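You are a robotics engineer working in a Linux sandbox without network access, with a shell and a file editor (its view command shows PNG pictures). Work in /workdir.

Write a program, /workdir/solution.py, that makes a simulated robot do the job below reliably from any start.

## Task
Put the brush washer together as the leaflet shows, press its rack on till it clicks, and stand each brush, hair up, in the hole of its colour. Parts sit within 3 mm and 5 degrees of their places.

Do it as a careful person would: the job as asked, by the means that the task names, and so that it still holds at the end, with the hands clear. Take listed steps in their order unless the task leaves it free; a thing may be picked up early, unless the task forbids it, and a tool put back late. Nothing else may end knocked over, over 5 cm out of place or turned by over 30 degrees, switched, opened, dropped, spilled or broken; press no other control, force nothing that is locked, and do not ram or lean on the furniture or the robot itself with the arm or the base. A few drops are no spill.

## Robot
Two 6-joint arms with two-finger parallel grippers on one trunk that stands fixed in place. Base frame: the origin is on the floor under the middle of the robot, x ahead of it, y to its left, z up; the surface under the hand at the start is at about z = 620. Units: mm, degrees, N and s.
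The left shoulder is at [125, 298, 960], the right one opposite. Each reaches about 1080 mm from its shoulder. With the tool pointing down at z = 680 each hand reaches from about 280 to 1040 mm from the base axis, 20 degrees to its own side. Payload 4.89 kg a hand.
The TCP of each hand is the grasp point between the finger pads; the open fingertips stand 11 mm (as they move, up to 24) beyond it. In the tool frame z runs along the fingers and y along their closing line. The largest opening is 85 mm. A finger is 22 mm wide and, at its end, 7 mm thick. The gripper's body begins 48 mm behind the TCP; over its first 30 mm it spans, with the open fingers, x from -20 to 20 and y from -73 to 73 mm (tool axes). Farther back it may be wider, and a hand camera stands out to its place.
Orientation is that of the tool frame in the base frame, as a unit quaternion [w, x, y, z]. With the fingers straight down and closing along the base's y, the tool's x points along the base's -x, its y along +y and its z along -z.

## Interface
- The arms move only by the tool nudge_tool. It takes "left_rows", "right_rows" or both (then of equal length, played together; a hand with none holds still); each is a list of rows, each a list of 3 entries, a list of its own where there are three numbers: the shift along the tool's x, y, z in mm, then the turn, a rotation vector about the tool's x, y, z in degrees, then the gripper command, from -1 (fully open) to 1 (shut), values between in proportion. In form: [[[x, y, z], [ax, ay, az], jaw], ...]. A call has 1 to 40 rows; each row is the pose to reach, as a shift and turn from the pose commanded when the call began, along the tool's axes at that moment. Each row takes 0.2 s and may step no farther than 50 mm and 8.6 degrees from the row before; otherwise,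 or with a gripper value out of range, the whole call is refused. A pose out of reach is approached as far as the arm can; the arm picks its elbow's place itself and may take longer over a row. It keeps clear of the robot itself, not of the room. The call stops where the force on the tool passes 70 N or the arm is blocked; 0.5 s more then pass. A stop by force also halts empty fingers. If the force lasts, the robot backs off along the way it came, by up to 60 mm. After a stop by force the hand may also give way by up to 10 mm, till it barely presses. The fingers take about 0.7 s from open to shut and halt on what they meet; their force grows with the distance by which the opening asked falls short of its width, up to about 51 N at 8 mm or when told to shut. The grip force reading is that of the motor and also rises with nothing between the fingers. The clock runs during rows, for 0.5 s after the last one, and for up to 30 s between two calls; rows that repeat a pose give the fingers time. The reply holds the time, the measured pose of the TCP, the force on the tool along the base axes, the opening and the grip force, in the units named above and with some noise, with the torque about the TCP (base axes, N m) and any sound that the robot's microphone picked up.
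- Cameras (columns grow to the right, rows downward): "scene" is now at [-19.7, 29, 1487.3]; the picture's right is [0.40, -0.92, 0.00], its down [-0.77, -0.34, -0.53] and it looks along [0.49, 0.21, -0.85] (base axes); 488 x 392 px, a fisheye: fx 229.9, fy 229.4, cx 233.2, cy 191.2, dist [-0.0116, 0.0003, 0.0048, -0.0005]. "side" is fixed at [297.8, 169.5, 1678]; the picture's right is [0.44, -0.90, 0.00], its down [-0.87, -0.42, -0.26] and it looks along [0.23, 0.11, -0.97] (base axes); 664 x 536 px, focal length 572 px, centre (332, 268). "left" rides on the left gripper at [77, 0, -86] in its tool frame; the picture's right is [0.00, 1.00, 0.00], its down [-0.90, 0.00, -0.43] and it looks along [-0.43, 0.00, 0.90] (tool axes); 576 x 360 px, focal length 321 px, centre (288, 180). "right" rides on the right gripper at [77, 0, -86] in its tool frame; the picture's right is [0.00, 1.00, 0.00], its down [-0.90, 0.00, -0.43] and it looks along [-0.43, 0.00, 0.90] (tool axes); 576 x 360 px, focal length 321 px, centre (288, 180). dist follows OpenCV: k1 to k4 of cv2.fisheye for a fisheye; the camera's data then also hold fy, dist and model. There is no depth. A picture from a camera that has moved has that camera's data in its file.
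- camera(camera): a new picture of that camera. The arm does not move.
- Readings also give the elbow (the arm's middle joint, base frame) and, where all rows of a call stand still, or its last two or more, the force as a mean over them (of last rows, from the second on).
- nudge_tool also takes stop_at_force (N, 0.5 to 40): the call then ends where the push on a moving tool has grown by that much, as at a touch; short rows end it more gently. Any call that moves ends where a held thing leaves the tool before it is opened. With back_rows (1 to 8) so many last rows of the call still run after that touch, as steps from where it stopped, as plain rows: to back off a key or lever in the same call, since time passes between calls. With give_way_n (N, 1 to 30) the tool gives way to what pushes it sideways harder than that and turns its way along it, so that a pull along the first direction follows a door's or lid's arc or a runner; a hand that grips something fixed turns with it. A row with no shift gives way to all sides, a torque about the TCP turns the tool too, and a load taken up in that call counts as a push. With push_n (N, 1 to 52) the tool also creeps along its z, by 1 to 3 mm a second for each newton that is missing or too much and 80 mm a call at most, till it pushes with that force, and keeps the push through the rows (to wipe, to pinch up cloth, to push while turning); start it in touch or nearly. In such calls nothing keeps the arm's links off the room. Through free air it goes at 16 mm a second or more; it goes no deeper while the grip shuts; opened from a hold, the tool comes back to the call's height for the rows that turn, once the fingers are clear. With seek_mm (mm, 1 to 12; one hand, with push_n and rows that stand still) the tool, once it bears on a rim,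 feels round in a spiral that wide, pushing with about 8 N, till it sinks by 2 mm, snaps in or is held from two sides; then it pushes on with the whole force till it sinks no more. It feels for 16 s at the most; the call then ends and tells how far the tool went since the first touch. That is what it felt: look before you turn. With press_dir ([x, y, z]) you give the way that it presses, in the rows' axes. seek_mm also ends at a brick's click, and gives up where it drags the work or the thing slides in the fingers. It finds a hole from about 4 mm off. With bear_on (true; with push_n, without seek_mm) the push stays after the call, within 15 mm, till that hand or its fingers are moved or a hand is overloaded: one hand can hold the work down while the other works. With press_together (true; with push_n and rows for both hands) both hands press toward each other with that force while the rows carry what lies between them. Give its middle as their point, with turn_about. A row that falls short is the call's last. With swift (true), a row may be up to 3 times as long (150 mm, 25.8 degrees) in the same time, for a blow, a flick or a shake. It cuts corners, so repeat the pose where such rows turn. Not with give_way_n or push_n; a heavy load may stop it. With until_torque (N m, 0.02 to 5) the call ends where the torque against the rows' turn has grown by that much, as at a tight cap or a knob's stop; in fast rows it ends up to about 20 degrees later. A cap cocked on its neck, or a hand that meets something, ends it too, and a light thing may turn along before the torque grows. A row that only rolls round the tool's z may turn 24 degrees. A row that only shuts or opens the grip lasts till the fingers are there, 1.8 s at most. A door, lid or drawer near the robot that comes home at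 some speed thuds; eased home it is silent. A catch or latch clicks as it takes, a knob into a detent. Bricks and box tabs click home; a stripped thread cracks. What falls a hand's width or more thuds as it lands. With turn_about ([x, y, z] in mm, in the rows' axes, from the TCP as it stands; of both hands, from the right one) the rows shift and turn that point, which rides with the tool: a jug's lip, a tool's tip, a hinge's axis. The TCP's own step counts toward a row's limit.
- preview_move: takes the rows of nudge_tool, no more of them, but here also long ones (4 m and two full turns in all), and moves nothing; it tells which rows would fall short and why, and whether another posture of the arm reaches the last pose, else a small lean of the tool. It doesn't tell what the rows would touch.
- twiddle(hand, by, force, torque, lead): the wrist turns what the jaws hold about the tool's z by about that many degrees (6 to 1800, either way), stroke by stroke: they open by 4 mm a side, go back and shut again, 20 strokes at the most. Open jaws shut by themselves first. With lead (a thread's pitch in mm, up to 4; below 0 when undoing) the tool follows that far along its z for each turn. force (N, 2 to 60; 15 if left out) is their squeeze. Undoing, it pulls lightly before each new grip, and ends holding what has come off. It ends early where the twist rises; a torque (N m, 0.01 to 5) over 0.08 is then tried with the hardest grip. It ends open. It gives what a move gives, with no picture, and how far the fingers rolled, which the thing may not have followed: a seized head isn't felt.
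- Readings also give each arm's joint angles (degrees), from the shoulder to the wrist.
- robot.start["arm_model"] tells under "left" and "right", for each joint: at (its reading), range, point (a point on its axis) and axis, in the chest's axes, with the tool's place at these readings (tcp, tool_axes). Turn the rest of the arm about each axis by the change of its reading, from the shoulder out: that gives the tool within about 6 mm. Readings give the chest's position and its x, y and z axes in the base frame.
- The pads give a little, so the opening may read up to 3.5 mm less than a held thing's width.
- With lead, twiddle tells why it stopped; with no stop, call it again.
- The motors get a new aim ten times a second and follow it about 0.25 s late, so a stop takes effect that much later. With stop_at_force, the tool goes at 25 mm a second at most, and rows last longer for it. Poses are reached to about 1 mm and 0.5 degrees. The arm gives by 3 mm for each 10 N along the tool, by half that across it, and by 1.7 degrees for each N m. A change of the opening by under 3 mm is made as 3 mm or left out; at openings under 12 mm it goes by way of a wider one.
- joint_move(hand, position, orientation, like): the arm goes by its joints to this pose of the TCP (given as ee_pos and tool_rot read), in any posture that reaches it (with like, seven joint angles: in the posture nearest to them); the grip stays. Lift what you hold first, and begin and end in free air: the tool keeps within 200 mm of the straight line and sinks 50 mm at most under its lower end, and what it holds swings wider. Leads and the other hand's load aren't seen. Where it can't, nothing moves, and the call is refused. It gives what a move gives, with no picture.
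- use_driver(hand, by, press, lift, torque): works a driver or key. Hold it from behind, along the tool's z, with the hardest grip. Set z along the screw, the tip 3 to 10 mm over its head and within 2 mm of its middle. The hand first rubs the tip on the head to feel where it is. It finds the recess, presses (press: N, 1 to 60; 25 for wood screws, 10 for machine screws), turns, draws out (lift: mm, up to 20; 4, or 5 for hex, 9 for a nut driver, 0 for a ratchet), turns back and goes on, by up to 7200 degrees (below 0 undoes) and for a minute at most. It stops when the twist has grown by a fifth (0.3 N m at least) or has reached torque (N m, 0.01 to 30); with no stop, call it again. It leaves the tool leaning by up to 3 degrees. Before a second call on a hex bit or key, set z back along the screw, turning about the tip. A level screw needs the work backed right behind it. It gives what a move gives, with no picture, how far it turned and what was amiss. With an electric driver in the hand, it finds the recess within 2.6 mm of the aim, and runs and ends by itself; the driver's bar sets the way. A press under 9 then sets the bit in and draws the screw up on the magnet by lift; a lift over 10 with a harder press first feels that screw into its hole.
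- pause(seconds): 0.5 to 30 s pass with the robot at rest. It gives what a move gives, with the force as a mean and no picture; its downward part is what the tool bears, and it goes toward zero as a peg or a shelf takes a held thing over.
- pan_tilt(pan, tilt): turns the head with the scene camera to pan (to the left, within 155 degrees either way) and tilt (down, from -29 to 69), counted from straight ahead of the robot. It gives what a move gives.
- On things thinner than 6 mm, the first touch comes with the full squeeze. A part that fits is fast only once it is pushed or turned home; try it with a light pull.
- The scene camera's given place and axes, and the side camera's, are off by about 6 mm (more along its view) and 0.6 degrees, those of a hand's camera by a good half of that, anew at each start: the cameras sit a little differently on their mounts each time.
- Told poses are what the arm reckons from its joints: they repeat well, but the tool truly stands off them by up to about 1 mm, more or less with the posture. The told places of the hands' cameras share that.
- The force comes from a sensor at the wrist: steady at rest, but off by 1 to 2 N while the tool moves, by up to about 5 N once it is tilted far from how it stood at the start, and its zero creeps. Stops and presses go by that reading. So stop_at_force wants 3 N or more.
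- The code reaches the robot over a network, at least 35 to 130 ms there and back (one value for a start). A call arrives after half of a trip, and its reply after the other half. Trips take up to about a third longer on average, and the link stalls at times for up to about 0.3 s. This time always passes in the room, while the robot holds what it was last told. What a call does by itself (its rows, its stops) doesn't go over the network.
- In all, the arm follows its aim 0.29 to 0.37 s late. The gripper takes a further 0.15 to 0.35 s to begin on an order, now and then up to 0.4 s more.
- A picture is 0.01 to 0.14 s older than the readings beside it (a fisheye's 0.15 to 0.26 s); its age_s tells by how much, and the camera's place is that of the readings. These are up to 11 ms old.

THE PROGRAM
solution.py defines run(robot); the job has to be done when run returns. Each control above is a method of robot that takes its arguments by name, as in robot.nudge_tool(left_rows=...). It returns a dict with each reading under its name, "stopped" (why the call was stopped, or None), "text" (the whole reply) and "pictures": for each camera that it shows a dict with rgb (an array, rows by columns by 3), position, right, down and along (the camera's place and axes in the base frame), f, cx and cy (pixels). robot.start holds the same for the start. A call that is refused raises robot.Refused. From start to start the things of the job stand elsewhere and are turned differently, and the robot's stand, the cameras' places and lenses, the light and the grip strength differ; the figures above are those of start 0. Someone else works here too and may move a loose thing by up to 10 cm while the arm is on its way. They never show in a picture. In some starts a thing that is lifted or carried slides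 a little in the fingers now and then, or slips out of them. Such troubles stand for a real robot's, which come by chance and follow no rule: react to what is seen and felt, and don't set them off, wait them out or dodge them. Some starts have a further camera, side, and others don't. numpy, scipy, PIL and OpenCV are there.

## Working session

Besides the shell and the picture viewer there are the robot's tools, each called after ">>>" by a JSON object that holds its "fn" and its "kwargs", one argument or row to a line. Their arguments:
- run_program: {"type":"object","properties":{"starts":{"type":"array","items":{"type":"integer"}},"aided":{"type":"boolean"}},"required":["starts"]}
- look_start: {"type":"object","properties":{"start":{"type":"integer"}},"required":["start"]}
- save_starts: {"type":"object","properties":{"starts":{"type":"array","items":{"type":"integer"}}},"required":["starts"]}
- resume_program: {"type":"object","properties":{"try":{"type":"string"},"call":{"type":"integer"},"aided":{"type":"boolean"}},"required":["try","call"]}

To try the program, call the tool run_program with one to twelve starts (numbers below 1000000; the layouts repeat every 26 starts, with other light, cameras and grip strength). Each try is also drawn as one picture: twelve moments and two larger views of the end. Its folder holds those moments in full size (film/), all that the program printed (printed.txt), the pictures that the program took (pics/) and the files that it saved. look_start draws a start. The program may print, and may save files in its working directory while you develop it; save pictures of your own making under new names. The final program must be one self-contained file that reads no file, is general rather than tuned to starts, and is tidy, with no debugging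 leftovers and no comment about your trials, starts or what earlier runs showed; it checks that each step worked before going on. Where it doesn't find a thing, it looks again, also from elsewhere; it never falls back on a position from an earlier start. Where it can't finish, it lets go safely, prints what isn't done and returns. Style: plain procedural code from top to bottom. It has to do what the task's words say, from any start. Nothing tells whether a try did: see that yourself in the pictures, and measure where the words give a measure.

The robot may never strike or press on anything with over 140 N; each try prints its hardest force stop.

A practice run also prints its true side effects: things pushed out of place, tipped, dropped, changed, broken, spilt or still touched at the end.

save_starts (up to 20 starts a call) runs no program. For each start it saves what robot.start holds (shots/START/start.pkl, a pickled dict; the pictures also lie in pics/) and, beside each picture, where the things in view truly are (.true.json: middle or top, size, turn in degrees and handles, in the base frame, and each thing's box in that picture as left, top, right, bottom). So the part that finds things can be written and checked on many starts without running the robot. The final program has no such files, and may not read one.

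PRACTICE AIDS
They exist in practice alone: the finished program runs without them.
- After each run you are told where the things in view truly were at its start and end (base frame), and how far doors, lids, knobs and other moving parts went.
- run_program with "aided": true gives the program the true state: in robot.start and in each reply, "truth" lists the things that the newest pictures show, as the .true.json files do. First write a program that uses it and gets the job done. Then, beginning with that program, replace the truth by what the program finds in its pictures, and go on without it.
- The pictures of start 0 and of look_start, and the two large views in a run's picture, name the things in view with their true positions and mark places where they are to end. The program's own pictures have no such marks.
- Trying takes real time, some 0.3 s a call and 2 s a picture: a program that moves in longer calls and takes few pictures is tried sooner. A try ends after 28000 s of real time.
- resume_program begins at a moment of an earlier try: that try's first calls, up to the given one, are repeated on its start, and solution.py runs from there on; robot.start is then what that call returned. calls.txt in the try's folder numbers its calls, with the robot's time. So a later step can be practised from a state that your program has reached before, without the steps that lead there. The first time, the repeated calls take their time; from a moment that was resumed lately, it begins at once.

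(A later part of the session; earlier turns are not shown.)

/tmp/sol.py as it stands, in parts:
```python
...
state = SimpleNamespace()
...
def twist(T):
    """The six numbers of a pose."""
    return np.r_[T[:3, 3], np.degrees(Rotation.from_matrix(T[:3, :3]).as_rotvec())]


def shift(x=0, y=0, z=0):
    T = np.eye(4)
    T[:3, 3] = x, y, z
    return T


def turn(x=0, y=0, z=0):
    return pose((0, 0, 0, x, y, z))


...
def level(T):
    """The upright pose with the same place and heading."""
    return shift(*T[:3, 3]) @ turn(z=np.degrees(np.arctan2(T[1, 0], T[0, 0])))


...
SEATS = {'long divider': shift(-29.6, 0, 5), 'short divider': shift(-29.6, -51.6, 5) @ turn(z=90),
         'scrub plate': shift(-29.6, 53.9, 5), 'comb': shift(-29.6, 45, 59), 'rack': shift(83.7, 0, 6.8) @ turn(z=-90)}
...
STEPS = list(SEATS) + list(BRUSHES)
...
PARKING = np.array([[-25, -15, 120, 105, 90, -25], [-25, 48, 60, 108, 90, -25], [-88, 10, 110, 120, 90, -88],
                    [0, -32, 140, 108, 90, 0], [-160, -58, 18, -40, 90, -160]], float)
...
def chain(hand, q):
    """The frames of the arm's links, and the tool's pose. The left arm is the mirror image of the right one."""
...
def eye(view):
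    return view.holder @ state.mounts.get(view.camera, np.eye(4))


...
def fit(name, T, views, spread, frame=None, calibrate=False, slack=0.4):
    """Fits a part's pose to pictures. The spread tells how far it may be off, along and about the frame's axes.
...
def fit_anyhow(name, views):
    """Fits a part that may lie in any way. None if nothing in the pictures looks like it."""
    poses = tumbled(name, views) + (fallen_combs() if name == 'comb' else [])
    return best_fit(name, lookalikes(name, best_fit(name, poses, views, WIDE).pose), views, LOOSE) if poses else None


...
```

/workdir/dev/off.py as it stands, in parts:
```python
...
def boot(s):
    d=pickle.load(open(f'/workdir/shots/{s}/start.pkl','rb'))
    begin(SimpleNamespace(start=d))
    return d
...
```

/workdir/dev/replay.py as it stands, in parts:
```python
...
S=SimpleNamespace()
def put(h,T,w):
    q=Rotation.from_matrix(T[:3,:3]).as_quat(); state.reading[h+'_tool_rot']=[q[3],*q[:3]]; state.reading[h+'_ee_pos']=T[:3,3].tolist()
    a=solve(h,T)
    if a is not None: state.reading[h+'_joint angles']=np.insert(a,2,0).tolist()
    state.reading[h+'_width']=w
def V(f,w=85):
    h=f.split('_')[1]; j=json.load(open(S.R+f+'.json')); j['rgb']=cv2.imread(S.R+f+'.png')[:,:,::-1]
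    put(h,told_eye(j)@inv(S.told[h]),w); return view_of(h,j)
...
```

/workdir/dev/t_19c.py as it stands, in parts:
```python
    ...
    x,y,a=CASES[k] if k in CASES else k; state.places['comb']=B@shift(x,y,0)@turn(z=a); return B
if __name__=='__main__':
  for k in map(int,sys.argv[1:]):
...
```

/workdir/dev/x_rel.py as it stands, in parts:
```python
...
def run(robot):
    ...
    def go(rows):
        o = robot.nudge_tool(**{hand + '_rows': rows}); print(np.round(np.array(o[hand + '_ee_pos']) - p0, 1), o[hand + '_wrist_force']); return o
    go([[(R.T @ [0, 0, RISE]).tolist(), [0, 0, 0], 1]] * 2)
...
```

>>> {"fn": "run_program", "kwargs": {
  "starts": [487,513,539,459,450,456,434,437,439,440,442,443]
}}

```text
start 487: the program ran to its end; ended at 3002 s after 741 calls; force stops 0; side effects: none; picture: runs/052_start487/film.png
truly, at the start (base frame, mm): long divider middle [301.0, 714.0, 672.0], turned -135.0 degrees; short divider middle [241.0, 653.0, 672.0], turned -45.0 degrees; scrub plate middle [68.0, 710.0, 670.0], turned -53.0 degrees; wiper comb middle [228.0, 479.0, 644.0], turned 46.0 degrees; flat wash brush middle [583.0, 273.0, 649.0], turned -45.0 degrees; stippling brush middle [540.0, 317.0, 649.0], turned -45.0 degrees; pointed brush middle [626.0, 231.0, 649.0], turned -45.0 degrees; brush rack middle [785.0, 381.0, 643.0], turned -27.0 degrees
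truly, at the end (base frame, mm): long divider middle [397.0, 466.0, 674.0], turned -45.0 degrees; short divider middle [432.0, 431.0, 674.0], turned 135.0 degrees; scrub plate middle [357.0, 505.0, 675.0], turned -45.0 degrees; wiper comb middle [364.0, 499.0, 702.0], turned 135.0 degrees; flat wash brush middle [438.0, 582.0, 740.0], turned 146.0 degrees; stippling brush middle [474.0, 547.0, 740.0], turned -57.0 degrees; pointed brush middle [511.0, 511.0, 740.0], turned -33.0 degrees; brush rack middle [475.0, 547.0, 667.0], turned -45.0 degrees; dryer switch middle [565.0, -733.0, 798.0], slid to 0.0 (shut 0.0, open 12.0); hair dryer middle [548.0, -773.0, 778.0], turned -135.0 degrees
truly, parts that move: top plan chest drawer slides from 0 (shut) to 613 (open) mm: 0 at the start, 0 to 0 on the way, 0 at the end; second plan chest drawer slides from 0 (shut) to 613 (open) mm: 0 at the start, 0 to 0 on the way, 0 at the end; third plan chest drawer slides from 0 (shut) to 613 (open) mm: 0 at the start, 0 to 0 on the way, 0 at the end; fourth plan chest drawer slides from 0 (shut) to 613 (open) mm: 0 at the start, 0 to 0 on the way, 0 at the end; dryer switch slides from 0 (shut) to 12 (open) mm: 0 at the start, 0 to 0 on the way, 0 at the end
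Trying again, since the right hand could not get down beside the comb.
Trying again, since the left hand could not get down beside the comb.
Trying again, since the right arm found no way back.
The washer is assembled and the brushes stand in it.

start 513: the program ran to its end; ended at 1637 s after 528 calls; force stops 0; side effects: none; picture: runs/052_start513/film.png
truly, at the start (base frame, mm): long divider middle [301.0, 714.0, 672.0], turned -135.0 degrees; short divider middle [241.0, 653.0, 672.0], turned -45.0 degrees; scrub plate middle [68.0, 710.0, 670.0], turned -53.0 degrees; wiper comb middle [228.0, 479.0, 644.0], turned 46.0 degrees; flat wash brush middle [583.0, 273.0, 649.0], turned -45.0 degrees; stippling brush middle [540.0, 317.0, 649.0], turned -45.0 degrees; pointed brush middle [626.0, 231.0, 649.0], turned -45.0 degrees; brush rack middle [785.0, 381.0, 643.0], turned -27.0 degrees
truly, at the end (base frame, mm): long divider middle [395.0, 464.0, 674.0], turned -45.0 degrees; short divider middle [430.0, 430.0, 674.0], turned 135.0 degrees; scrub plate middle [355.0, 504.0, 675.0], turned -45.0 degrees; wiper comb middle [362.0, 498.0, 702.0], turned -45.0 degrees; flat wash brush middle [437.0, 584.0, 740.0], turned 146.0 degrees; stippling brush middle [473.0, 545.0, 740.0], turned -57.0 degrees; pointed brush middle [509.0, 509.0, 740.0], turned -34.0 degrees; brush rack middle [473.0, 546.0, 667.0], turned -45.0 degrees; dryer switch middle [565.0, -733.0, 798.0], slid to 0.0 (shut 0.0, open 12.0); hair dryer middle [548.0, -773.0, 778.0], turned -135.0 degrees
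truly, parts that move: top plan chest drawer slides from 0 (shut) to 613 (open) mm: 0 at the start, 0 to 0 on the way, 0 at the end; second plan chest drawer slides from 0 (shut) to 613 (open) mm: 0 at the start, 0 to 0 on the way, 0 at the end; third plan chest drawer slides from 0 (shut) to 613 (open) mm: 0 at the start, 0 to 0 on the way, 0 at the end; dryer switch slides from 0 (shut) to 12 (open) mm: 0 at the start, 0 to 0 on the way, 0 at the end
Trying again, since the rack was no longer where it had been.
The washer is assembled and the brushes stand in it.

start 539: the program ran to its end; ended at 1533 s after 527 calls; force stops 0; side effects: none; picture: runs/052_start539/film.png
truly, at the start (base frame, mm): long divider middle [301.0, 714.0, 672.0], turned -135.0 degrees; short divider middle [241.0, 653.0, 672.0], turned -45.0 degrees; scrub plate middle [68.0, 710.0, 670.0], turned -53.0 degrees; wiper comb middle [228.0, 479.0, 644.0], turned 46.0 degrees; flat wash brush middle [583.0, 273.0, 649.0], turned -45.0 degrees; stippling brush middle [540.0, 317.0, 649.0], turned -45.0 degrees; pointed brush middle [626.0, 231.0, 649.0], turned -45.0 degrees; brush rack middle [785.0, 381.0, 643.0], turned -27.0 degrees
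truly, at the end (base frame, mm): long divider middle [395.0, 465.0, 674.0], turned -45.0 degrees; short divider middle [429.0, 431.0, 674.0], turned 135.0 degrees; scrub plate middle [355.0, 504.0, 675.0], turned -45.0 degrees; wiper comb middle [362.0, 498.0, 702.0], turned -45.0 degrees; flat wash brush middle [437.0, 584.0, 740.0], turned 56.0 degrees; stippling brush middle [472.0, 547.0, 740.0], turned -57.0 degrees; pointed brush middle [510.0, 509.0, 740.0], turned -34.0 degrees; brush rack middle [473.0, 546.0, 667.0], turned -45.0 degrees; dryer switch middle [565.0, -733.0, 798.0], slid to 0.0 (shut 0.0, open 12.0); hair dryer middle [548.0, -773.0, 778.0], turned -135.0 degrees
truly, parts that move: top plan chest drawer slides from 0 (shut) to 613 (open) mm: 0 at the start, 0 to 0 on the way, 0 at the end; second plan chest drawer slides from 0 (shut) to 613 (open) mm: 0 at the start, 0 to 0 on the way, 0 at the end; third plan chest drawer slides from 0 (shut) to 613 (open) mm: 0 at the start, 0 to 0 on the way, 0 at the end; dryer switch slides from 0 (shut) to 12 (open) mm: 0 at the start, 0 to 0 on the way, 0 at the end
The washer is assembled and the brushes stand in it.

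start 459: the program ran to its end; ended at 1626 s after 512 calls; force stops 0; side effects: none; picture: runs/052_start459/film.png
truly, at the start (base frame, mm): long divider middle [301.0, 714.0, 672.0], turned -135.0 degrees; short divider middle [241.0, 653.0, 672.0], turned -45.0 degrees; scrub plate middle [174.0, 815.0, 670.0], turned -9.0 degrees; wiper comb middle [262.0, 538.0, 644.0], turned -46.0 degrees; flat wash brush middle [583.0, 273.0, 649.0], turned -45.0 degrees; stippling brush middle [540.0, 317.0, 649.0], turned -45.0 degrees; pointed brush middle [626.0, 231.0, 649.0], turned -45.0 degrees; brush rack middle [664.0, 420.0, 646.0], turned -39.0 degrees
truly, at the end (base frame, mm): long divider middle [396.0, 465.0, 674.0], turned -45.0 degrees; short divider middle [430.0, 430.0, 674.0], turned 135.0 degrees; scrub plate middle [356.0, 504.0, 675.0], turned -45.0 degrees; wiper comb middle [362.0, 499.0, 702.0], turned -45.0 degrees; flat wash brush middle [438.0, 582.0, 740.0], turned 146.0 degrees; stippling brush middle [473.0, 545.0, 740.0], turned -57.0 degrees; pointed brush middle [510.0, 509.0, 740.0], turned -34.0 degrees; brush rack middle [474.0, 546.0, 667.0], turned -45.0 degrees; dryer switch middle [565.0, -733.0, 798.0], slid to 0.0 (shut 0.0, open 12.0); hair dryer middle [548.0, -773.0, 778.0], turned -135.0 degrees
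truly, parts that move: top plan chest drawer slides from 0 (shut) to 613 (open) mm: 0 at the start, 0 to 0 on the way, 0 at the end; second plan chest drawer slides from 0 (shut) to 613 (open) mm: 0 at the start, 0 to 0 on the way, 0 at the end; third plan chest drawer slides from 0 (shut) to 613 (open) mm: 0 at the start, 0 to 0 on the way, 0 at the end; dryer switch slides from 0 (shut) to 12 (open) mm: 0 at the start, 0 to 0 on the way, 0 at the end
The washer is assembled and the brushes stand in it.

start 450: the program ran to its end; ended at 1717 s after 557 calls; force stops 0; side effects: none; picture: runs/052_start450/film.png
truly, at the start (base frame, mm): long divider middle [768.0, 290.0, 672.0], turned 180.0 degrees; short divider middle [683.0, 290.0, 672.0], turned -90.0 degrees; scrub plate middle [758.0, 473.0, 670.0], turned 122.0 degrees; wiper comb middle [501.0, 170.0, 635.0], turned -3.0 degrees; flat wash brush middle [655.0, -221.0, 649.0], turned -90.0 degrees; stippling brush middle [655.0, -159.0, 649.0], turned -90.0 degrees; pointed brush middle [655.0, -281.0, 649.0], turned -90.0 degrees; brush rack middle [787.0, -356.0, 646.0], turned -150.0 degrees; brush basin middle [688.0, 50.0, 664.0], turned -90.0 degrees; washer parts board middle [688.0, 50.0, 635.0], turned -90.0 degrees
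truly, at the end (base frame, mm): long divider middle [658.0, 47.0, 674.0], turned -90.0 degrees; short divider middle [657.0, -2.0, 674.0], turned -90.0 degrees; scrub plate middle [657.0, 104.0, 675.0], turned -89.0 degrees; wiper comb middle [658.0, 95.0, 702.0], turned -90.0 degrees; flat wash brush middle [770.0, 103.0, 740.0], turned -80.0 degrees; stippling brush middle [771.0, 51.0, 740.0], turned -101.0 degrees; pointed brush middle [770.0, -3.0, 740.0], turned -79.0 degrees; brush rack middle [771.0, 50.0, 667.0], turned -90.0 degrees
truly, parts that move: top plan chest drawer slides from 0 (shut) to 613 (open) mm: 0 at the start, 0 to 0 on the way, 0 at the end; second plan chest drawer slides from 0 (shut) to 613 (open) mm: 0 at the start, 0 to 0 on the way, 0 at the end; third plan chest drawer slides from 0 (shut) to 613 (open) mm: 0 at the start, 0 to 0 on the way, 0 at the end
The washer is assembled and the brushes stand in it.

start 456: the program ran to its end; ended at 1728 s after 574 calls; force stops 0; side effects: none; picture: runs/052_start456/film.png
truly, at the start (base frame, mm): long divider middle [768.0, 290.0, 672.0], turned 180.0 degrees; short divider middle [683.0, 290.0, 672.0], turned -90.0 degrees; scrub plate middle [754.0, 464.0, 670.0], turned 144.0 degrees; wiper comb middle [605.0, 204.0, 644.0], turned 100.0 degrees; flat wash brush middle [655.0, -221.0, 649.0], turned -90.0 degrees; stippling brush middle [655.0, -159.0, 649.0], turned -90.0 degrees; pointed brush middle [655.0, -281.0, 649.0], turned -90.0 degrees; brush rack middle [850.0, -280.0, 646.0], turned 0.0 degrees; brush basin middle [688.0, 50.0, 664.0], turned -90.0 degrees
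truly, at the end (base frame, mm): long divider middle [658.0, 48.0, 674.0], turned -90.0 degrees; short divider middle [658.0, -2.0, 674.0], turned -90.0 degrees; scrub plate middle [658.0, 104.0, 675.0], turned -90.0 degrees; wiper comb middle [657.0, 95.0, 702.0], turned 90.0 degrees; flat wash brush middle [769.0, 102.0, 740.0], turned -78.0 degrees; stippling brush middle [772.0, 49.0, 740.0], turned -101.0 degrees; pointed brush middle [771.0, -3.0, 740.0], turned -79.0 degrees; brush rack middle [771.0, 50.0, 667.0], turned -90.0 degrees
truly, parts that move: top plan chest drawer slides from 0 (shut) to 613 (open) mm: 0 at the start, 0 to 0 on the way, 0 at the end; second plan chest drawer slides from 0 (shut) to 613 (open) mm: 0 at the start, 0 to 0 on the way, 0 at the end; third plan chest drawer slides from 0 (shut) to 613 (open) mm: 0 at the start, 0 to 0 on the way, 0 at the end
The washer is assembled and the brushes stand in it.

start 434: the program ran to its end; ended at 1267 s after 457 calls; force stops 0; side effects: none; picture: runs/052_start434/film.png
truly, at the start (base frame, mm): long divider middle [718.0, 440.0, 672.0], turned 180.0 degrees; short divider middle [633.0, 440.0, 672.0], turned -90.0 degrees; scrub plate middle [591.0, 621.0, 670.0], turned 103.0 degrees; wiper comb middle [482.0, 323.0, 644.0], turned -8.0 degrees; flat wash brush middle [605.0, -71.0, 649.0], turned -90.0 degrees; stippling brush middle [605.0, -9.0, 649.0], turned -90.0 degrees; pointed brush middle [605.0, -131.0, 649.0], turned -90.0 degrees; brush rack middle [794.0, -130.0, 646.0], turned 9.0 degrees; brush basin middle [638.0, 200.0, 664.0], turned -90.0 degrees; washer parts board middle [638.0, 200.0, 635.0], turned -90.0 degrees
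truly, at the end (base frame, mm): long divider middle [609.0, 197.0, 674.0], turned -90.0 degrees; short divider middle [609.0, 148.0, 674.0], turned -90.0 degrees; scrub plate middle [608.0, 254.0, 675.0], turned -90.0 degrees; wiper comb middle [608.0, 245.0, 702.0], turned 90.0 degrees; flat wash brush middle [721.0, 253.0, 740.0], turned -79.0 degrees; stippling brush middle [721.0, 200.0, 740.0], turned -100.0 degrees; pointed brush middle [721.0, 148.0, 740.0], turned -80.0 degrees; brush rack middle [721.0, 200.0, 667.0], turned -90.0 degrees
truly, parts that move: top plan chest drawer slides from 0 (shut) to 613 (open) mm: 0 at the start, 0 to 0 on the way, 0 at the end; second plan chest drawer slides from 0 (shut) to 613 (open) mm: 0 at the start, 0 to 0 on the way, 0 at the end; third plan chest drawer slides from 0 (shut) to 613 (open) mm: 0 at the start, 0 to 0 on the way, 0 at the end
Trying again, since the scrub plate slipped out of the fingers.
The washer is assembled and the brushes stand in it.

start 437: the program ran to its end; ended at 1251 s after 479 calls; force stops 0; side effects: none; picture: runs/052_start437/film.png
truly, at the start (base frame, mm): long divider middle [718.0, 240.0, 672.0], turned 180.0 degrees; short divider middle [633.0, 240.0, 672.0], turned -90.0 degrees; scrub plate middle [644.0, 406.0, 670.0], turned 158.0 degrees; wiper comb middle [515.0, 182.0, 644.0], turned 44.0 degrees; flat wash brush middle [605.0, -271.0, 649.0], turned -90.0 degrees; stippling brush middle [605.0, -209.0, 649.0], turned -90.0 degrees; pointed brush middle [605.0, -331.0, 649.0], turned -90.0 degrees; brush rack middle [619.0, -403.0, 646.0], turned 176.0 degrees
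truly, at the end (base frame, mm): long divider middle [608.0, -3.0, 674.0], turned -90.0 degrees; short divider middle [608.0, -52.0, 674.0], turned 90.0 degrees; scrub plate middle [608.0, 53.0, 675.0], turned -90.0 degrees; wiper comb middle [609.0, 45.0, 702.0], turned 90.0 degrees; flat wash brush middle [720.0, 51.0, 740.0], turned -79.0 degrees; stippling brush middle [721.0, -1.0, 740.0], turned -101.0 degrees; pointed brush middle [720.0, -53.0, 740.0], turned -79.0 degrees; brush rack middle [721.0, -1.0, 667.0], turned -90.0 degrees
truly, parts that move: top plan chest drawer slides from 0 (shut) to 613 (open) mm: 0 at the start, 0 to 0 on the way, 0 at the end; second plan chest drawer slides from 0 (shut) to 613 (open) mm: 0 at the start, 0 to 0 on the way, 0 at the end; third plan chest drawer slides from 0 (shut) to 613 (open) mm: 0 at the start, 0 to 0 on the way, 0 at the end
The washer is assembled and the brushes stand in it.

start 439: the program ran to its end; ended at 1332 s after 476 calls; force stops 0; side effects: none; picture: runs/052_start439/film.png
truly, at the start (base frame, mm): long divider middle [818.0, 340.0, 672.0], turned 180.0 degrees; short divider middle [733.0, 340.0, 672.0], turned -90.0 degrees; scrub plate middle [784.0, 481.0, 670.0], turned 81.0 degrees; wiper comb middle [593.0, 308.0, 644.0], turned 175.0 degrees; flat wash brush middle [705.0, -171.0, 649.0], turned -90.0 degrees; stippling brush middle [705.0, -109.0, 649.0], turned -90.0 degrees; pointed brush middle [705.0, -231.0, 649.0], turned -90.0 degrees; brush rack middle [952.0, -189.0, 643.0], turned -25.0 degrees; brush basin middle [738.0, 100.0, 664.0], turned -90.0 degrees; washer parts board middle [738.0, 100.0, 635.0], turned -90.0 degrees
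truly, at the end (base frame, mm): long divider middle [709.0, 97.0, 674.0], turned -90.0 degrees; short divider middle [709.0, 48.0, 674.0], turned 90.0 degrees; scrub plate middle [710.0, 153.0, 675.0], turned -90.0 degrees; wiper comb middle [709.0, 144.0, 702.0], turned -90.0 degrees; flat wash brush middle [821.0, 151.0, 740.0], turned -79.0 degrees; stippling brush middle [821.0, 99.0, 740.0], turned -102.0 degrees; pointed brush middle [821.0, 46.0, 740.0], turned -79.0 degrees; brush rack middle [822.0, 99.0, 667.0], turned -90.0 degrees
truly, parts that move: top plan chest drawer slides from 0 (shut) to 613 (open) mm: 0 at the start, 0 to 0 on the way, 0 at the end; second plan chest drawer slides from 0 (shut) to 613 (open) mm: 0 at the start, 0 to 0 on the way, 0 at the end; third plan chest drawer slides from 0 (shut) to 613 (open) mm: 0 at the start, 0 to 0 on the way, 0 at the end
Trying again, since the rack slipped out of the fingers.
The washer is assembled and the brushes stand in it.

start 440: the program ran to its end; ended at 1243 s after 479 calls; force stops 0; side effects: none; picture: runs/052_start440/film.png
truly, at the start (base frame, mm): long divider middle [718.0, 190.0, 672.0], turned 180.0 degrees; short divider middle [633.0, 190.0, 672.0], turned -90.0 degrees; scrub plate middle [667.0, 364.0, 670.0], turned -11.0 degrees; wiper comb middle [691.0, 82.0, 644.0], turned 87.0 degrees; flat wash brush middle [606.0, -321.0, 649.0], turned -90.0 degrees; stippling brush middle [605.0, -259.0, 649.0], turned -90.0 degrees; pointed brush middle [606.0, -381.0, 649.0], turned -90.0 degrees; brush rack middle [821.0, -327.0, 644.0], turned 9.0 degrees
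truly, at the end (base frame, mm): long divider middle [607.0, -53.0, 674.0], turned -90.0 degrees; short divider middle [608.0, -102.0, 674.0], turned -90.0 degrees; scrub plate middle [607.0, 4.0, 675.0], turned -90.0 degrees; wiper comb middle [607.0, -5.0, 702.0], turned -90.0 degrees; flat wash brush middle [720.0, 1.0, 740.0], turned -79.0 degrees; stippling brush middle [721.0, -50.0, 740.0], turned -102.0 degrees; pointed brush middle [721.0, -104.0, 740.0], turned -78.0 degrees; brush rack middle [721.0, -51.0, 667.0], turned -90.0 degrees
truly, parts that move: top plan chest drawer slides from 0 (shut) to 613 (open) mm: 0 at the start, 0 to 0 on the way, 0 at the end; second plan chest drawer slides from 0 (shut) to 613 (open) mm: 0 at the start, 0 to 0 on the way, 0 at the end; third plan chest drawer slides from 0 (shut) to 613 (open) mm: 0 at the start, 0 to 0 on the way, 0 at the end; fourth plan chest drawer slides from 0 (shut) to 613 (open) mm: 0 at the start, 0 to 0 on the way, 0 at the end
The washer is assembled and the brushes stand in it.

start 442: the program ran to its end; ended at 1314 s after 467 calls; force stops 0; side effects: none; picture: runs/052_start442/film.png
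truly, at the start (base frame, mm): long divider middle [718.0, 440.0, 672.0], turned 180.0 degrees; short divider middle [633.0, 440.0, 672.0], turned -90.0 degrees; scrub plate middle [646.0, 608.0, 670.0], turned -171.0 degrees; wiper comb middle [497.0, 377.0, 644.0], turned 179.0 degrees; flat wash brush middle [606.0, -71.0, 649.0], turned -90.0 degrees; stippling brush middle [605.0, -9.0, 649.0], turned -90.0 degrees; pointed brush middle [606.0, -131.0, 649.0], turned -90.0 degrees; brush rack middle [808.0, -92.0, 646.0], turned 12.0 degrees; brush basin middle [638.0, 200.0, 664.0], turned -90.0 degrees; washer parts board middle [638.0, 200.0, 635.0], turned -90.0 degrees
truly, at the end (base frame, mm): long divider middle [609.0, 198.0, 674.0], turned -90.0 degrees; short divider middle [609.0, 149.0, 674.0], turned -90.0 degrees; scrub plate middle [609.0, 254.0, 675.0], turned -90.0 degrees; wiper comb middle [608.0, 245.0, 702.0], turned 90.0 degrees; flat wash brush middle [720.0, 253.0, 740.0], turned -77.0 degrees; stippling brush middle [722.0, 200.0, 740.0], turned -101.0 degrees; pointed brush middle [721.0, 148.0, 740.0], turned -79.0 degrees; brush rack middle [721.0, 200.0, 667.0], turned -90.0 degrees
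truly, parts that move: top plan chest drawer slides from 0 (shut) to 613 (open) mm: 0 at the start, 0 to 0 on the way, 0 at the end; second plan chest drawer slides from 0 (shut) to 613 (open) mm: 0 at the start, 0 to 0 on the way, 0 at the end; third plan chest drawer slides from 0 (shut) to 613 (open) mm: 0 at the start, 0 to 0 on the way, 0 at the end
The washer is assembled and the brushes stand in it.

start 443: the program ran to its end; ended at 1158 s after 445 calls; force stops 0; side effects: none; picture: runs/052_start443/film.png
truly, at the start (base frame, mm): long divider middle [718.0, 240.0, 672.0], turned 180.0 degrees; short divider middle [633.0, 240.0, 672.0], turned -90.0 degrees; scrub plate middle [663.0, 375.0, 670.0], turned -90.0 degrees; wiper comb middle [481.0, 226.0, 644.0], turned -27.0 degrees; flat wash brush middle [605.0, -271.0, 649.0], turned -90.0 degrees; stippling brush middle [605.0, -209.0, 649.0], turned -90.0 degrees; pointed brush middle [605.0, -331.0, 649.0], turned -90.0 degrees; brush rack middle [825.0, -344.0, 644.0], turned 46.0 degrees; brush basin middle [638.0, 0.0, 664.0], turned -90.0 degrees; washer parts board middle [638.0, 0.0, 635.0], turned -90.0 degrees
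truly, at the end (base frame, mm): long divider middle [608.0, -2.0, 674.0], turned -90.0 degrees; short divider middle [608.0, -52.0, 674.0], turned -90.0 degrees; scrub plate middle [608.0, 54.0, 675.0], turned -90.0 degrees; wiper comb middle [608.0, 45.0, 702.0], turned -90.0 degrees; flat wash brush middle [721.0, 52.0, 740.0], turned -79.0 degrees; stippling brush middle [721.0, -2.0, 740.0], turned -102.0 degrees; pointed brush middle [720.0, -52.0, 740.0], turned -79.0 degrees; brush rack middle [721.0, 0.0, 667.0], turned -90.0 degrees
truly, parts that move: top plan chest drawer slides from 0 (shut) to 613 (open) mm: 0 at the start, 0 to 0 on the way, 0 at the end; second plan chest drawer slides from 0 (shut) to 613 (open) mm: 0 at the start, 0 to 0 on the way, 0 at the end; third plan chest drawer slides from 0 (shut) to 613 (open) mm: 0 at the start, 0 to 0 on the way, 0 at the end
The washer is assembled and the brushes stand in it.
```

```bash
cd /workdir; python3 - <<'E'
import numpy as np
D={487:[45,(397,466),(432,431),(357,505),(364,499),(438,582),(474,547),(511,511),(475,547)],
513:[45,(395,464),(430,430),(355,504),(362,498),(437,584),(473,545),(509,509),(473,546)],
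539:[45,(395,465),(429,431),(355,504),(362,498),(437,584),(472,547),(510,509),(473,546)],
459:[45,(396,465),(430,430),(356,504),(362,499),(438,582),(473,545),(510,509),(474,546)],
450:[0,(658,47),(657,-2),(657,104),(658,95),(770,103),(771,51),(770,-3),(771,50)],
456:[0,(658,48),(658,-2),(658,104),(657,95),(769,102),(772,49),(771,-3),(771,50)],
434:[0,(609,197),(609,148),(608,254),(608,245),(721,253),(721,200),(721,148),(721,200)],
437:[0,(608,-3),(608,-52),(608,53),(609,45),(720,51),(721,-1),(720,-53),(721,-1)],
439:[0,(709,97),(709,48),(710,153),(709,144),(821,151),(821,99),(821,46),(822,99)],
440:[0,(607,-53),(608,-102),(607,4),(607,-5),(720,1),(721,-50),(721,-104),(721,-51)],
442:[0,(609,198),(609,149),(609,254),(608,245),(720,253),(722,200),(721,148),(721,200)],
443:[0,(608,-2),(608,-52),(608,54),(608,45),(721,52),(721,-2),(720,-52),(721,0)]}
N=np.array([(-113.3,-2.5),(-113.3,-51.6),(-113.3,53.9),(-113.3,45),(0,52),(0,0),(0,-52)])
for s,(a,*p) in D.items():
    a=np.radians(a); R=np.array([[np.cos(a),-np.sin(a)],[np.sin(a),np.cos(a)]]); p=np.array(p,float)
    print(s,np.linalg.norm((p[:-1]-p[-1])@R-N,axis=1).round(1))
E
ls runs/052_start487/pics | grep png | sort -n | awk -F_ '$1>190 && $1<470' | tr '\n' ' '; echo; awk '{print $1,$2,$4}' runs/052_start487/calls.txt | sed -n '170,430p' | sed 's/nudge_tool/n/; s/camera/CAM/; s/pause/p/' | awk '{printf "%s %d %s;",$1,$2,$3}'
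```

```text
487 [0.9 0.9 0.2 1.  1.8 1.  1.1]
513 [0.4 0.9 0.2 1.  1.5 1.  0.8]
539 [0.9 1.6 0.2 1.  1.5 1.4 0.3]
459 [0.9 0.7 0.2 1.3 1.1 1.4 0.8]
450 [0.6 0.8 0.7 0.3 1.4 1.  1.4]
456 [0.6 0.5 0.3 0.7 2.  1.4 1. ]
434 [1.4 1.4 0.3 0.3 1.  0.  0. ]
437 [0.6 0.7 0.3 1.6 1.  0.  1. ]
439 [0.6 0.7 1.3 0.3 1.  1.  1.4]
440 [0.9 0.7 1.3 1.2 1.  1.  1. ]
442 [1.4 1.4 1.3 0.3 1.4 1.  0. ]
443 [0.6 0.5 0.3 0.3 0.  2.  1. ]
196_right.png 198_left.png 199_right.png 203_left.png 204_right.png 214_left.png 215_right.png 219_right.png 225_right.png 234_right.png 238_right.png 242_right.png 246_right.png 253_left.png 269_left.png 273_left.png 276_left.png 279_left.png 283_left.png 286_left.png 290_left.png 294_left.png 298_left.png 301_left.png 305_left.png 310_left.png 313_left.png 318_left.png 330_left.png 334_left.png 338_left.png 342_left.png 346_left.png 361_left.png 373_left.png 377_left.png 380_left.png 385_left.png 389_left.png 405_left.png 410_left.png 414_left.png 417_left.png 422_left.png 431_left.png 434_left.png 437_left.png 440_left.png 444_left.png 447_left.png 457_left.png 461_left.png 
170 529 n;171 533 n;172 536 n;173 537 n;174 539 n;175 541 n;176 542 p;177 542 CAM;178 543 CAM;179 547 n;180 550 n;181 551 p;182 551 CAM;183 561 n;184 570 n;185 574 n;186 575 p;187 575 CAM;188 608 n;189 614 n;190 616 n;191 622 n;192 630 n;193 632 n;194 633 p;195 633 CAM;196 664 n;197 665 p;198 665 CAM;199 704 n;200 705 p;201 705 CAM;202 714 n;203 720 n;204 721 p;205 722 CAM;206 736 n;207 739 n;208 745 n;209 750 n;210 751 p;211 751 CAM;212 752 n;213 755 n;214 756 n;215 758 n;216 761 n;217 772 n;218 783 n;219 792 n;220 796 n;221 801 n;222 802 n;223 806 n;224 816 n;225 817 p;226 817 CAM;227 845 n;228 846 p;229 846 CAM;230 871 n;231 872 p;232 872 CAM;233 887 n;234 888 p;235 888 CAM;236 903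 n;237 904 p;238 904 CAM;239 941 n;240 942 p;241 942 CAM;242 961 n;243 962 p;244 962 CAM;245 992 n;246 995 n;247 996 p;248 996 CAM;249 1035 n;250 1036 p;251 1036 CAM;252 1044 n;253 1045 p;254 1045 CAM;255 1061 n;256 1065 n;257 1067 p;258 1067 CAM;259 1086 n;260 1089 n;261 1090 p;262 1090 CAM;263 1097 n;264 1098 p;265 1098 CAM;266 1139 n;267 1148 n;268 1149 p;269 1149 CAM;270 1150 n;271 1153 n;272 1155 n;273 1156 n;274 1158 n;275 1160 n;276 1169 n;277 1177 n;278 1181 n;279 1183 n;280 1184 p;281 1184 CAM;282 1193 n;283 1195 n;284 1196 p;285 1196 CAM;286 1231 n;287 1232 p;288 1232 CAM;289 1241 n;290 1247 n;291 1249 p;292 1249 CAM;293 1278 n;294 1286 n;295 1287 p;296 1287 CAM;297 1288 n;298 1291 n;299 1293 n;300 1295 n;301 1297 n;302 1313 n;303 1319 n;304 1321 n;305 1324 n;306 1333 n;307 1339 n;308 1345 n;309 1346 p;310 1347 CAM;311 1348 n;312 1350 n;313 1354 n;314 1355 n;315 1357 n;316 1359 n;317 1368 n;318 1377 n;319 1379 n;320 1380 p;321 1380 CAM;322 1389 n;323 1390 n;324 1391 p;325 1391 CAM;326 1424 n;327 1425 p;328 1425 CAM;329 1434 n;330 1439 n;331 1440 p;332 1440 CAM;333 1455 n;334 1462 n;335 1463 p;336 1463 CAM;337 1464 n;338 1467 n;339 1470 n;340 1472 n;341 1475 n;342 1485 n;343 1502 n;344 1506 n;345 1511 n;346 1512 n;347 1516 n;348 1524 n;349 1533 n;350 1534 p;351 1534 CAM;352 1557 n;353 1562 n;354 1566 n;355 1567 p;356 1567 CAM;357 1608 n;358 1609 p;359 1609 CAM;360 1644 n;361 1645 p;362 1645 CAM;363 1679 n;364 1685 n;365 1691 n;366 1692 p;367 1692 CAM;368 1727 n;369 1731 n;370 1736 n;371 1737 n;372 1741 n;373 1750 n;374 1751 p;375 1752 CAM;376 1765 n;377 1766 p;378 1766 CAM;379 1775 n;380 1776 p;381 1776 CAM;382 1796 n;383 1797 p;384 1797 CAM;385 1832 n;386 1833 p;387 1834 CAM;388 1852 n;389 1853 p;390 1853 CAM;391 1854 n;392 1856 n;393 1859 n;394 1860 n;395 1862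 n;396 1864 n;397 1869 n;398 1872 n;399 1873 p;400 1873 CAM;401 1882 n;402 1883 n;403 1884 p;404 1884 CAM;405 1920 n;406 1922 n;407 1933 n;408 1936 n;409 1940 n;410 1945 n;411 1947 n;412 1950 n;413 1953 n;414 1955 n;415 1956 p;416 1956 CAM;417 1981 n;418 1989 n;419 1992 n;420 1993 p;421 1993 CAM;422 2033 n;423 2042 n;424 2044 p;425 2044 CAM;426 2054 n;427 2063 n;428 2067 n;429 2068 p;430 2068 CAM;
```

View /workdir/runs/052_start487/film.png

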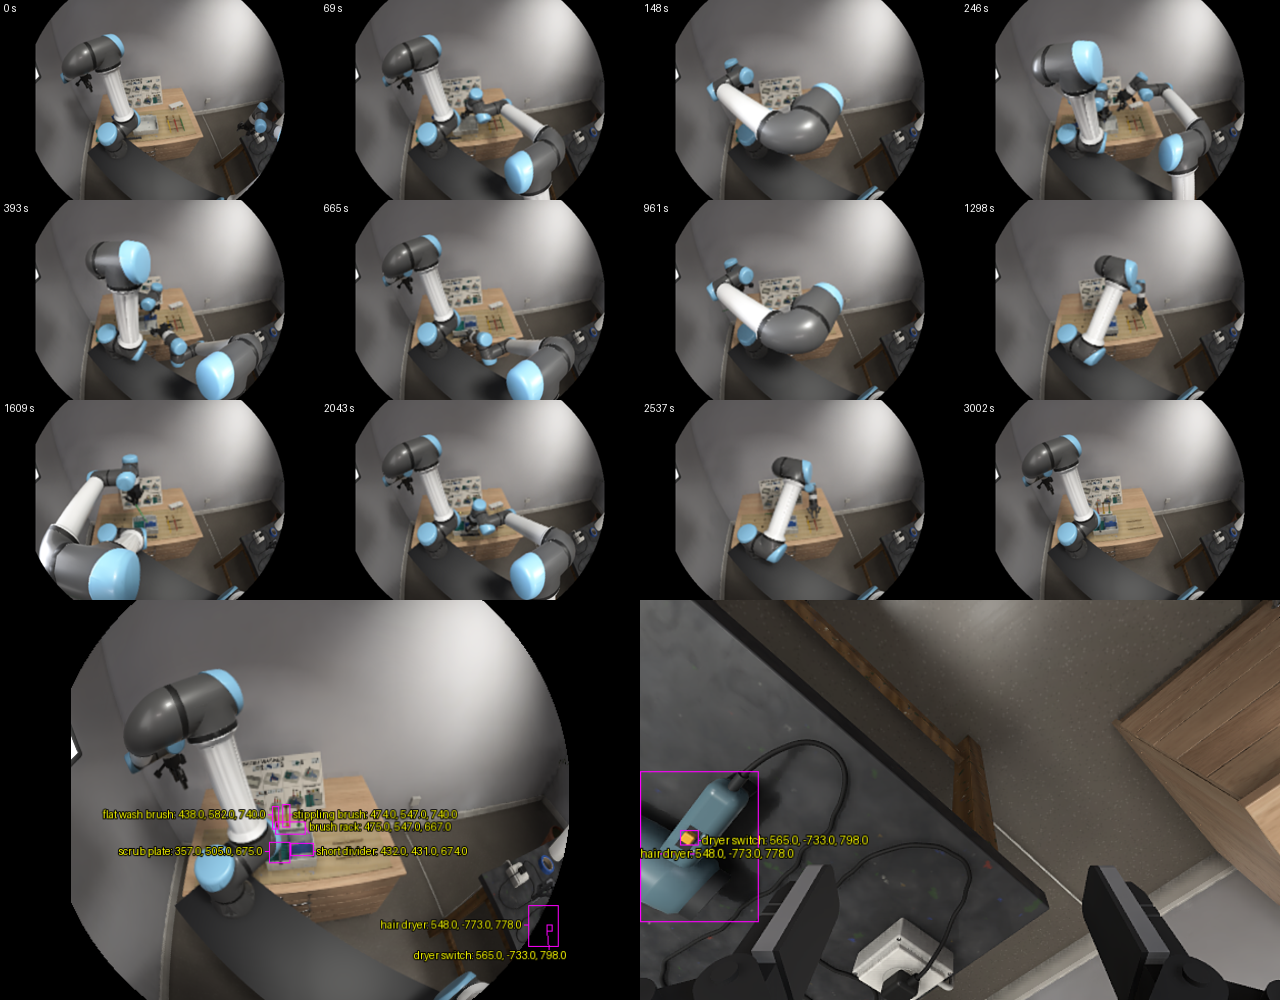

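>>> {"fn": "save_starts", "kwargs": {
  "starts": [487]
}}

```text
shots/487: start.pkl, pics/000_scene.true.json, pics/000_right.true.json, pics/000_left.true.json, pics/000_side.true.json
```

```bash
cd /workdir/dev && cat > t_487.py <<'E'
from replay import *
S.R='/workdir/runs/052_start487/pics/'; d=boot(487); S.told=dict(state.mounts); state.reading=dict(d)
S.fs=sorted((os.path.basename(f)[:-4] for f in glob.glob(S.R+'*.png') if '000_' not in f),key=lambda f:int(f.split('_')[0]))
print(S.fs[:9])
B=shift(416,486,629)@turn(z=45); state.board=state.places['basin']=B; state.searching=False
for h,fs in (('left',[f for f in S.fs if 'left' in f][:3]),('right',[f for f in S.fs if 'right' in f][1:4])):
    vs=[V(f) for f in fs]; k=5 if h=='left' else .5; sp=np.array([1,1,.4,.04,.04,.3])*k
    r=fit('basin',state.places['basin'],vs,sp,calibrate=True); r=fit('basin',r.pose,vs,sp/2,calibrate=True); state.places['basin']=r.pose; print(h,r.share,twist(r.pose))
    if h=='left': put('left',chain('left',PARKING[2])[1],85)
B=state.board=level(state.places['basin'])
for n in STEPS[:3]: state.places[n]=state.places['basin']@SEATS[n]; state.done.append(n)
fs=[f for f in S.fs if 217<int(f.split('_')[0])<520]
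if __name__=='__main__':
  for f in fs:
    put('left',chain('left',PARKING[2])[1],85); put('right',chain('right',PARKING[0])[1],85)
    v=V(f); e=inv(B)@eye(v); hit=e[:3,3]-e[:3,2]*e[2,3]/e[2,2]
    res=fit_anyhow('comb',[v]) if hit[1]>-80 else None
    print(f,e[:3,3].round(),hit[:2].round(),res and ('%.2f'%res.share,twist(inv(B)@res.pose).round(1).tolist()),flush=True)
E
timeout 570 python3 t_487.py
```

```text
['004_right', '010_left', '014_left', '018_left', '027_right', '033_right', '036_right', '042_left', '046_left']
left 0.9358789926668363 [414.88 486.87 628.85   0.12  -0.24  44.58]
right 0.924024632292742 [415.99 487.07 628.85   0.11  -0.21  45.05]
219_right [-58. -19. 184.] [-171.  181.] ('0.92', [-138.1, 126.7, -1.1, 1.2, 0.3, 90.9])
225_right [-190.  -66.  149.] [-112.  217.] ('0.89', [-137.0, 126.5, -0.5, -0.4, -0.7, 91.3])
234_right [-138.  -73.  149.] [-136.  227.] ('0.92', [-123.5, 32.7, -0.8, -0.0, -0.5, 91.5])
238_right [-297.  -65.  148.] [-37.  82.] ('0.93', [-123.9, 32.2, 0.1, -1.8, -2.1, 91.6])
242_right [ -30. -451.  221.] [ -28. -280.] None
246_right [ -32. -208.  224.] [ -33. -381.] None
253_left [  71. -329.  174.] [  20. -330.] None
269_left [-156. -167.  224.] [-110.   -3.] ('0.82', [143.3, 28.8, 55.8, -81.6, 128.9, -80.5])
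273_left [ -50. -166.  471.] [-160.   31.] ('0.78', [-124.2, 405.3, 7.9, -76.3, -94.3, 78.6])
276_left [  59. -106.  471.] [-52.  86.] ('0.87', [-96.8, 125.3, 83.2, 100.7, 30.7, -95.8])
279_left [-123. -419.  471.] [ -64. -204.] None
283_left [ -33. -419.  470.] [  26. -204.] None
286_left [ 107. -106.  471.] [220.  88.] ('0.78', [237.4, 247.2, 47.1, -38.9, 91.7, -66.5])
290_left [-32. 193. 472.] [-143.  387.] ('0.78', [-148.3, 477.9, 44.2, -24.4, 17.2, 109.2])
294_left [  43. -391.  469.] [ 236. -277.] None
298_left [ 30. 181. 470.] [-25. 400.] ('0.59', [-102.0, 459.4, 61.0, 141.4, -57.7, 42.9])
301_left [146. 208. 472.] [147. 429.] ('0.75', [361.3, 206.5, 49.2, 26.4, 116.5, -93.0])
305_left [-198.   29.  470.] [ -37. -131.] None
310_left [-119. -127.  224.] [-117.   45.] ('0.76', [-118.2, -29.2, 48.1, -121.2, 115.5, -51.8])
313_left [-197.   15.  302.] [-70. -20.] ('0.91', [-117.3, -6.1, 0.9, -0.2, -1.7, 87.2])
318_left [  78. -328.  166.] [  30. -329.] None
330_left [-149. -123.  222.] [-104.   41.] ('0.49', [150.5, 45.8, 46.9, 1.0, -88.9, -104.3])
334_left [-124.   -2.  255.] [-87. -24.] ('0.93', [-115.8, -6.4, 0.6, -2.4, -2.6, 86.8])
338_left [ -35. -210.  227.] [ -35. -385.] None
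342_left [ -42. -449.  229.] [ -41. -274.] None
346_left [  25. -331.  190.] [  19. -330.] None
361_left [147.  53. 182.] [148.  58.] ('0.79', [160.2, 4.9, 92.3, -75.6, 64.7, 71.6])
373_left [ -87. -122.  223.] [-132.   44.] ('0.84', [-113.0, -36.7, 46.5, -17.4, 29.0, 89.1])
377_left [-126.   -7.  254.] [-82.  -6.] ('0.97', [-117.2, -6.3, 0.3, -0.4, -0.4, 86.9])
380_left [ 29. 100. 219.] [196. 101.] ('0.69', [183.7, -74.3, 70.5, -105.5, 79.3, -8.8])
385_left [214.  83. 235.] [115. 109.] ('0.86', [10.3, 33.2, 45.3, 1.5, -29.4, 11.4])
389_left [152. -77. 118.] [150.  70.] ('0.78', [108.1, 246.5, 17.3, -10.5, 7.1, 97.9])
```

```bash
cd /workdir && cmp solution.py runs/052_start443/solution.py && echo "same as run"; grep -n "#" solution.py | grep -viE "^[0-9]+:# -----" | cut -c1-170 | sed -E 's/^([0-9]+):.*#/\1 #/' ; grep -nE "^import|^from|open\(|truth|start [0-9]" solution.py | grep -v is_open; python3 - <<'E'
import cv2,glob,numpy as np,os
ims=[]
for s in (487,513,539,459,450,456,434,437,439,440,442,443):
    f=sorted(glob.glob(f'/workdir/runs/052_start{s}/pics/*.png'),key=lambda f:int(os.path.basename(f).split('_')[0]))
    im=cv2.imread(f[-2]); im=cv2.rotate(im,1); im=cv2.resize(im,None,fx=.75,fy=.75); cv2.putText(im,str(s),(5,20),0,.7,(0,255,255),2); ims.append(im)
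cv2.imwrite('/tmp/ends.png',np.vstack([np.hstack(ims[:6]),np.hstack(ims[6:])]))
E
```

```text
same as run
135 # place along it, radius
153 # how a part can rest
161 # two walls and a workbench
244 # how freely each joint is turned in the search for a way
245 # room that is left under a load, in case it slides in the fingers
264 # in the tool's frame
265 # the robot keeps a forearm this far from the foot of its arm
623 # the log of red and of blue over green, in light and in shade
624 # how far a pose may be off, in mm and degrees
626 # the middle of what the fingers leave free of a picture lies this far off the tool's z
670 # in the shade it takes on wood's hue
672 # it pales in a sheen
900 # its sides may take on the wood's hue, but they are much darker
1016 # a shadow can look much like the comb
1042 # directions in which a look tells little
1265 # a point that the fingertips reach past, the axis along which they close, the width there, and a cost
1280 # its ferrule is round, so it can be held there to push things with its butt
1283 # how high over its seat a part begins to go in
1285 # let go on its edge like this, it settles upright
1286 # how a part is set down for its last grip
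1287 # and before
1288 # the ways in which a part can slide and turn between the fingers
1289 # a ball round them
1292 # the highest cost of a move that is still made
1626 # as if they held a rod up to their tips
1786 # a part that seems to stop within this of its seat is let go and then looked at
1881 # a finger may touch down this much before the part, which then drops the rest
1926 # how far the middle of a brush may be from the axis of its hole
7:import heapq
8:import itertools
9:import re
10:from functools import lru_cache
11:from types import SimpleNamespace
13:import cv2
14:import numpy as np
15:from numpy.linalg import inv
16:from scipy.spatial.transform import Rotation
```

View /tmp/ends.png

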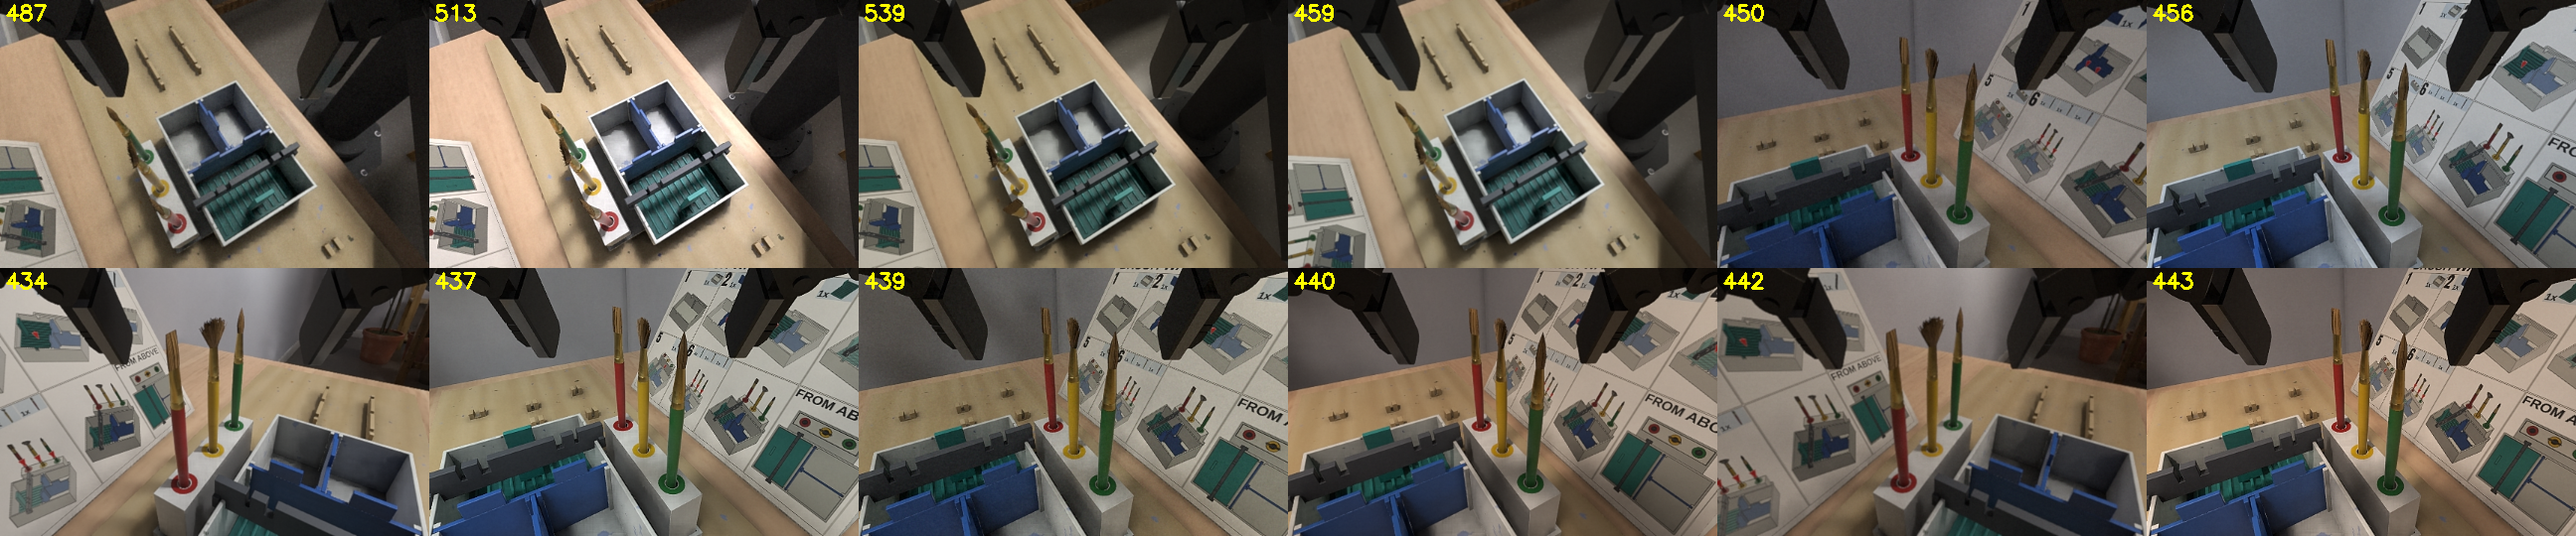

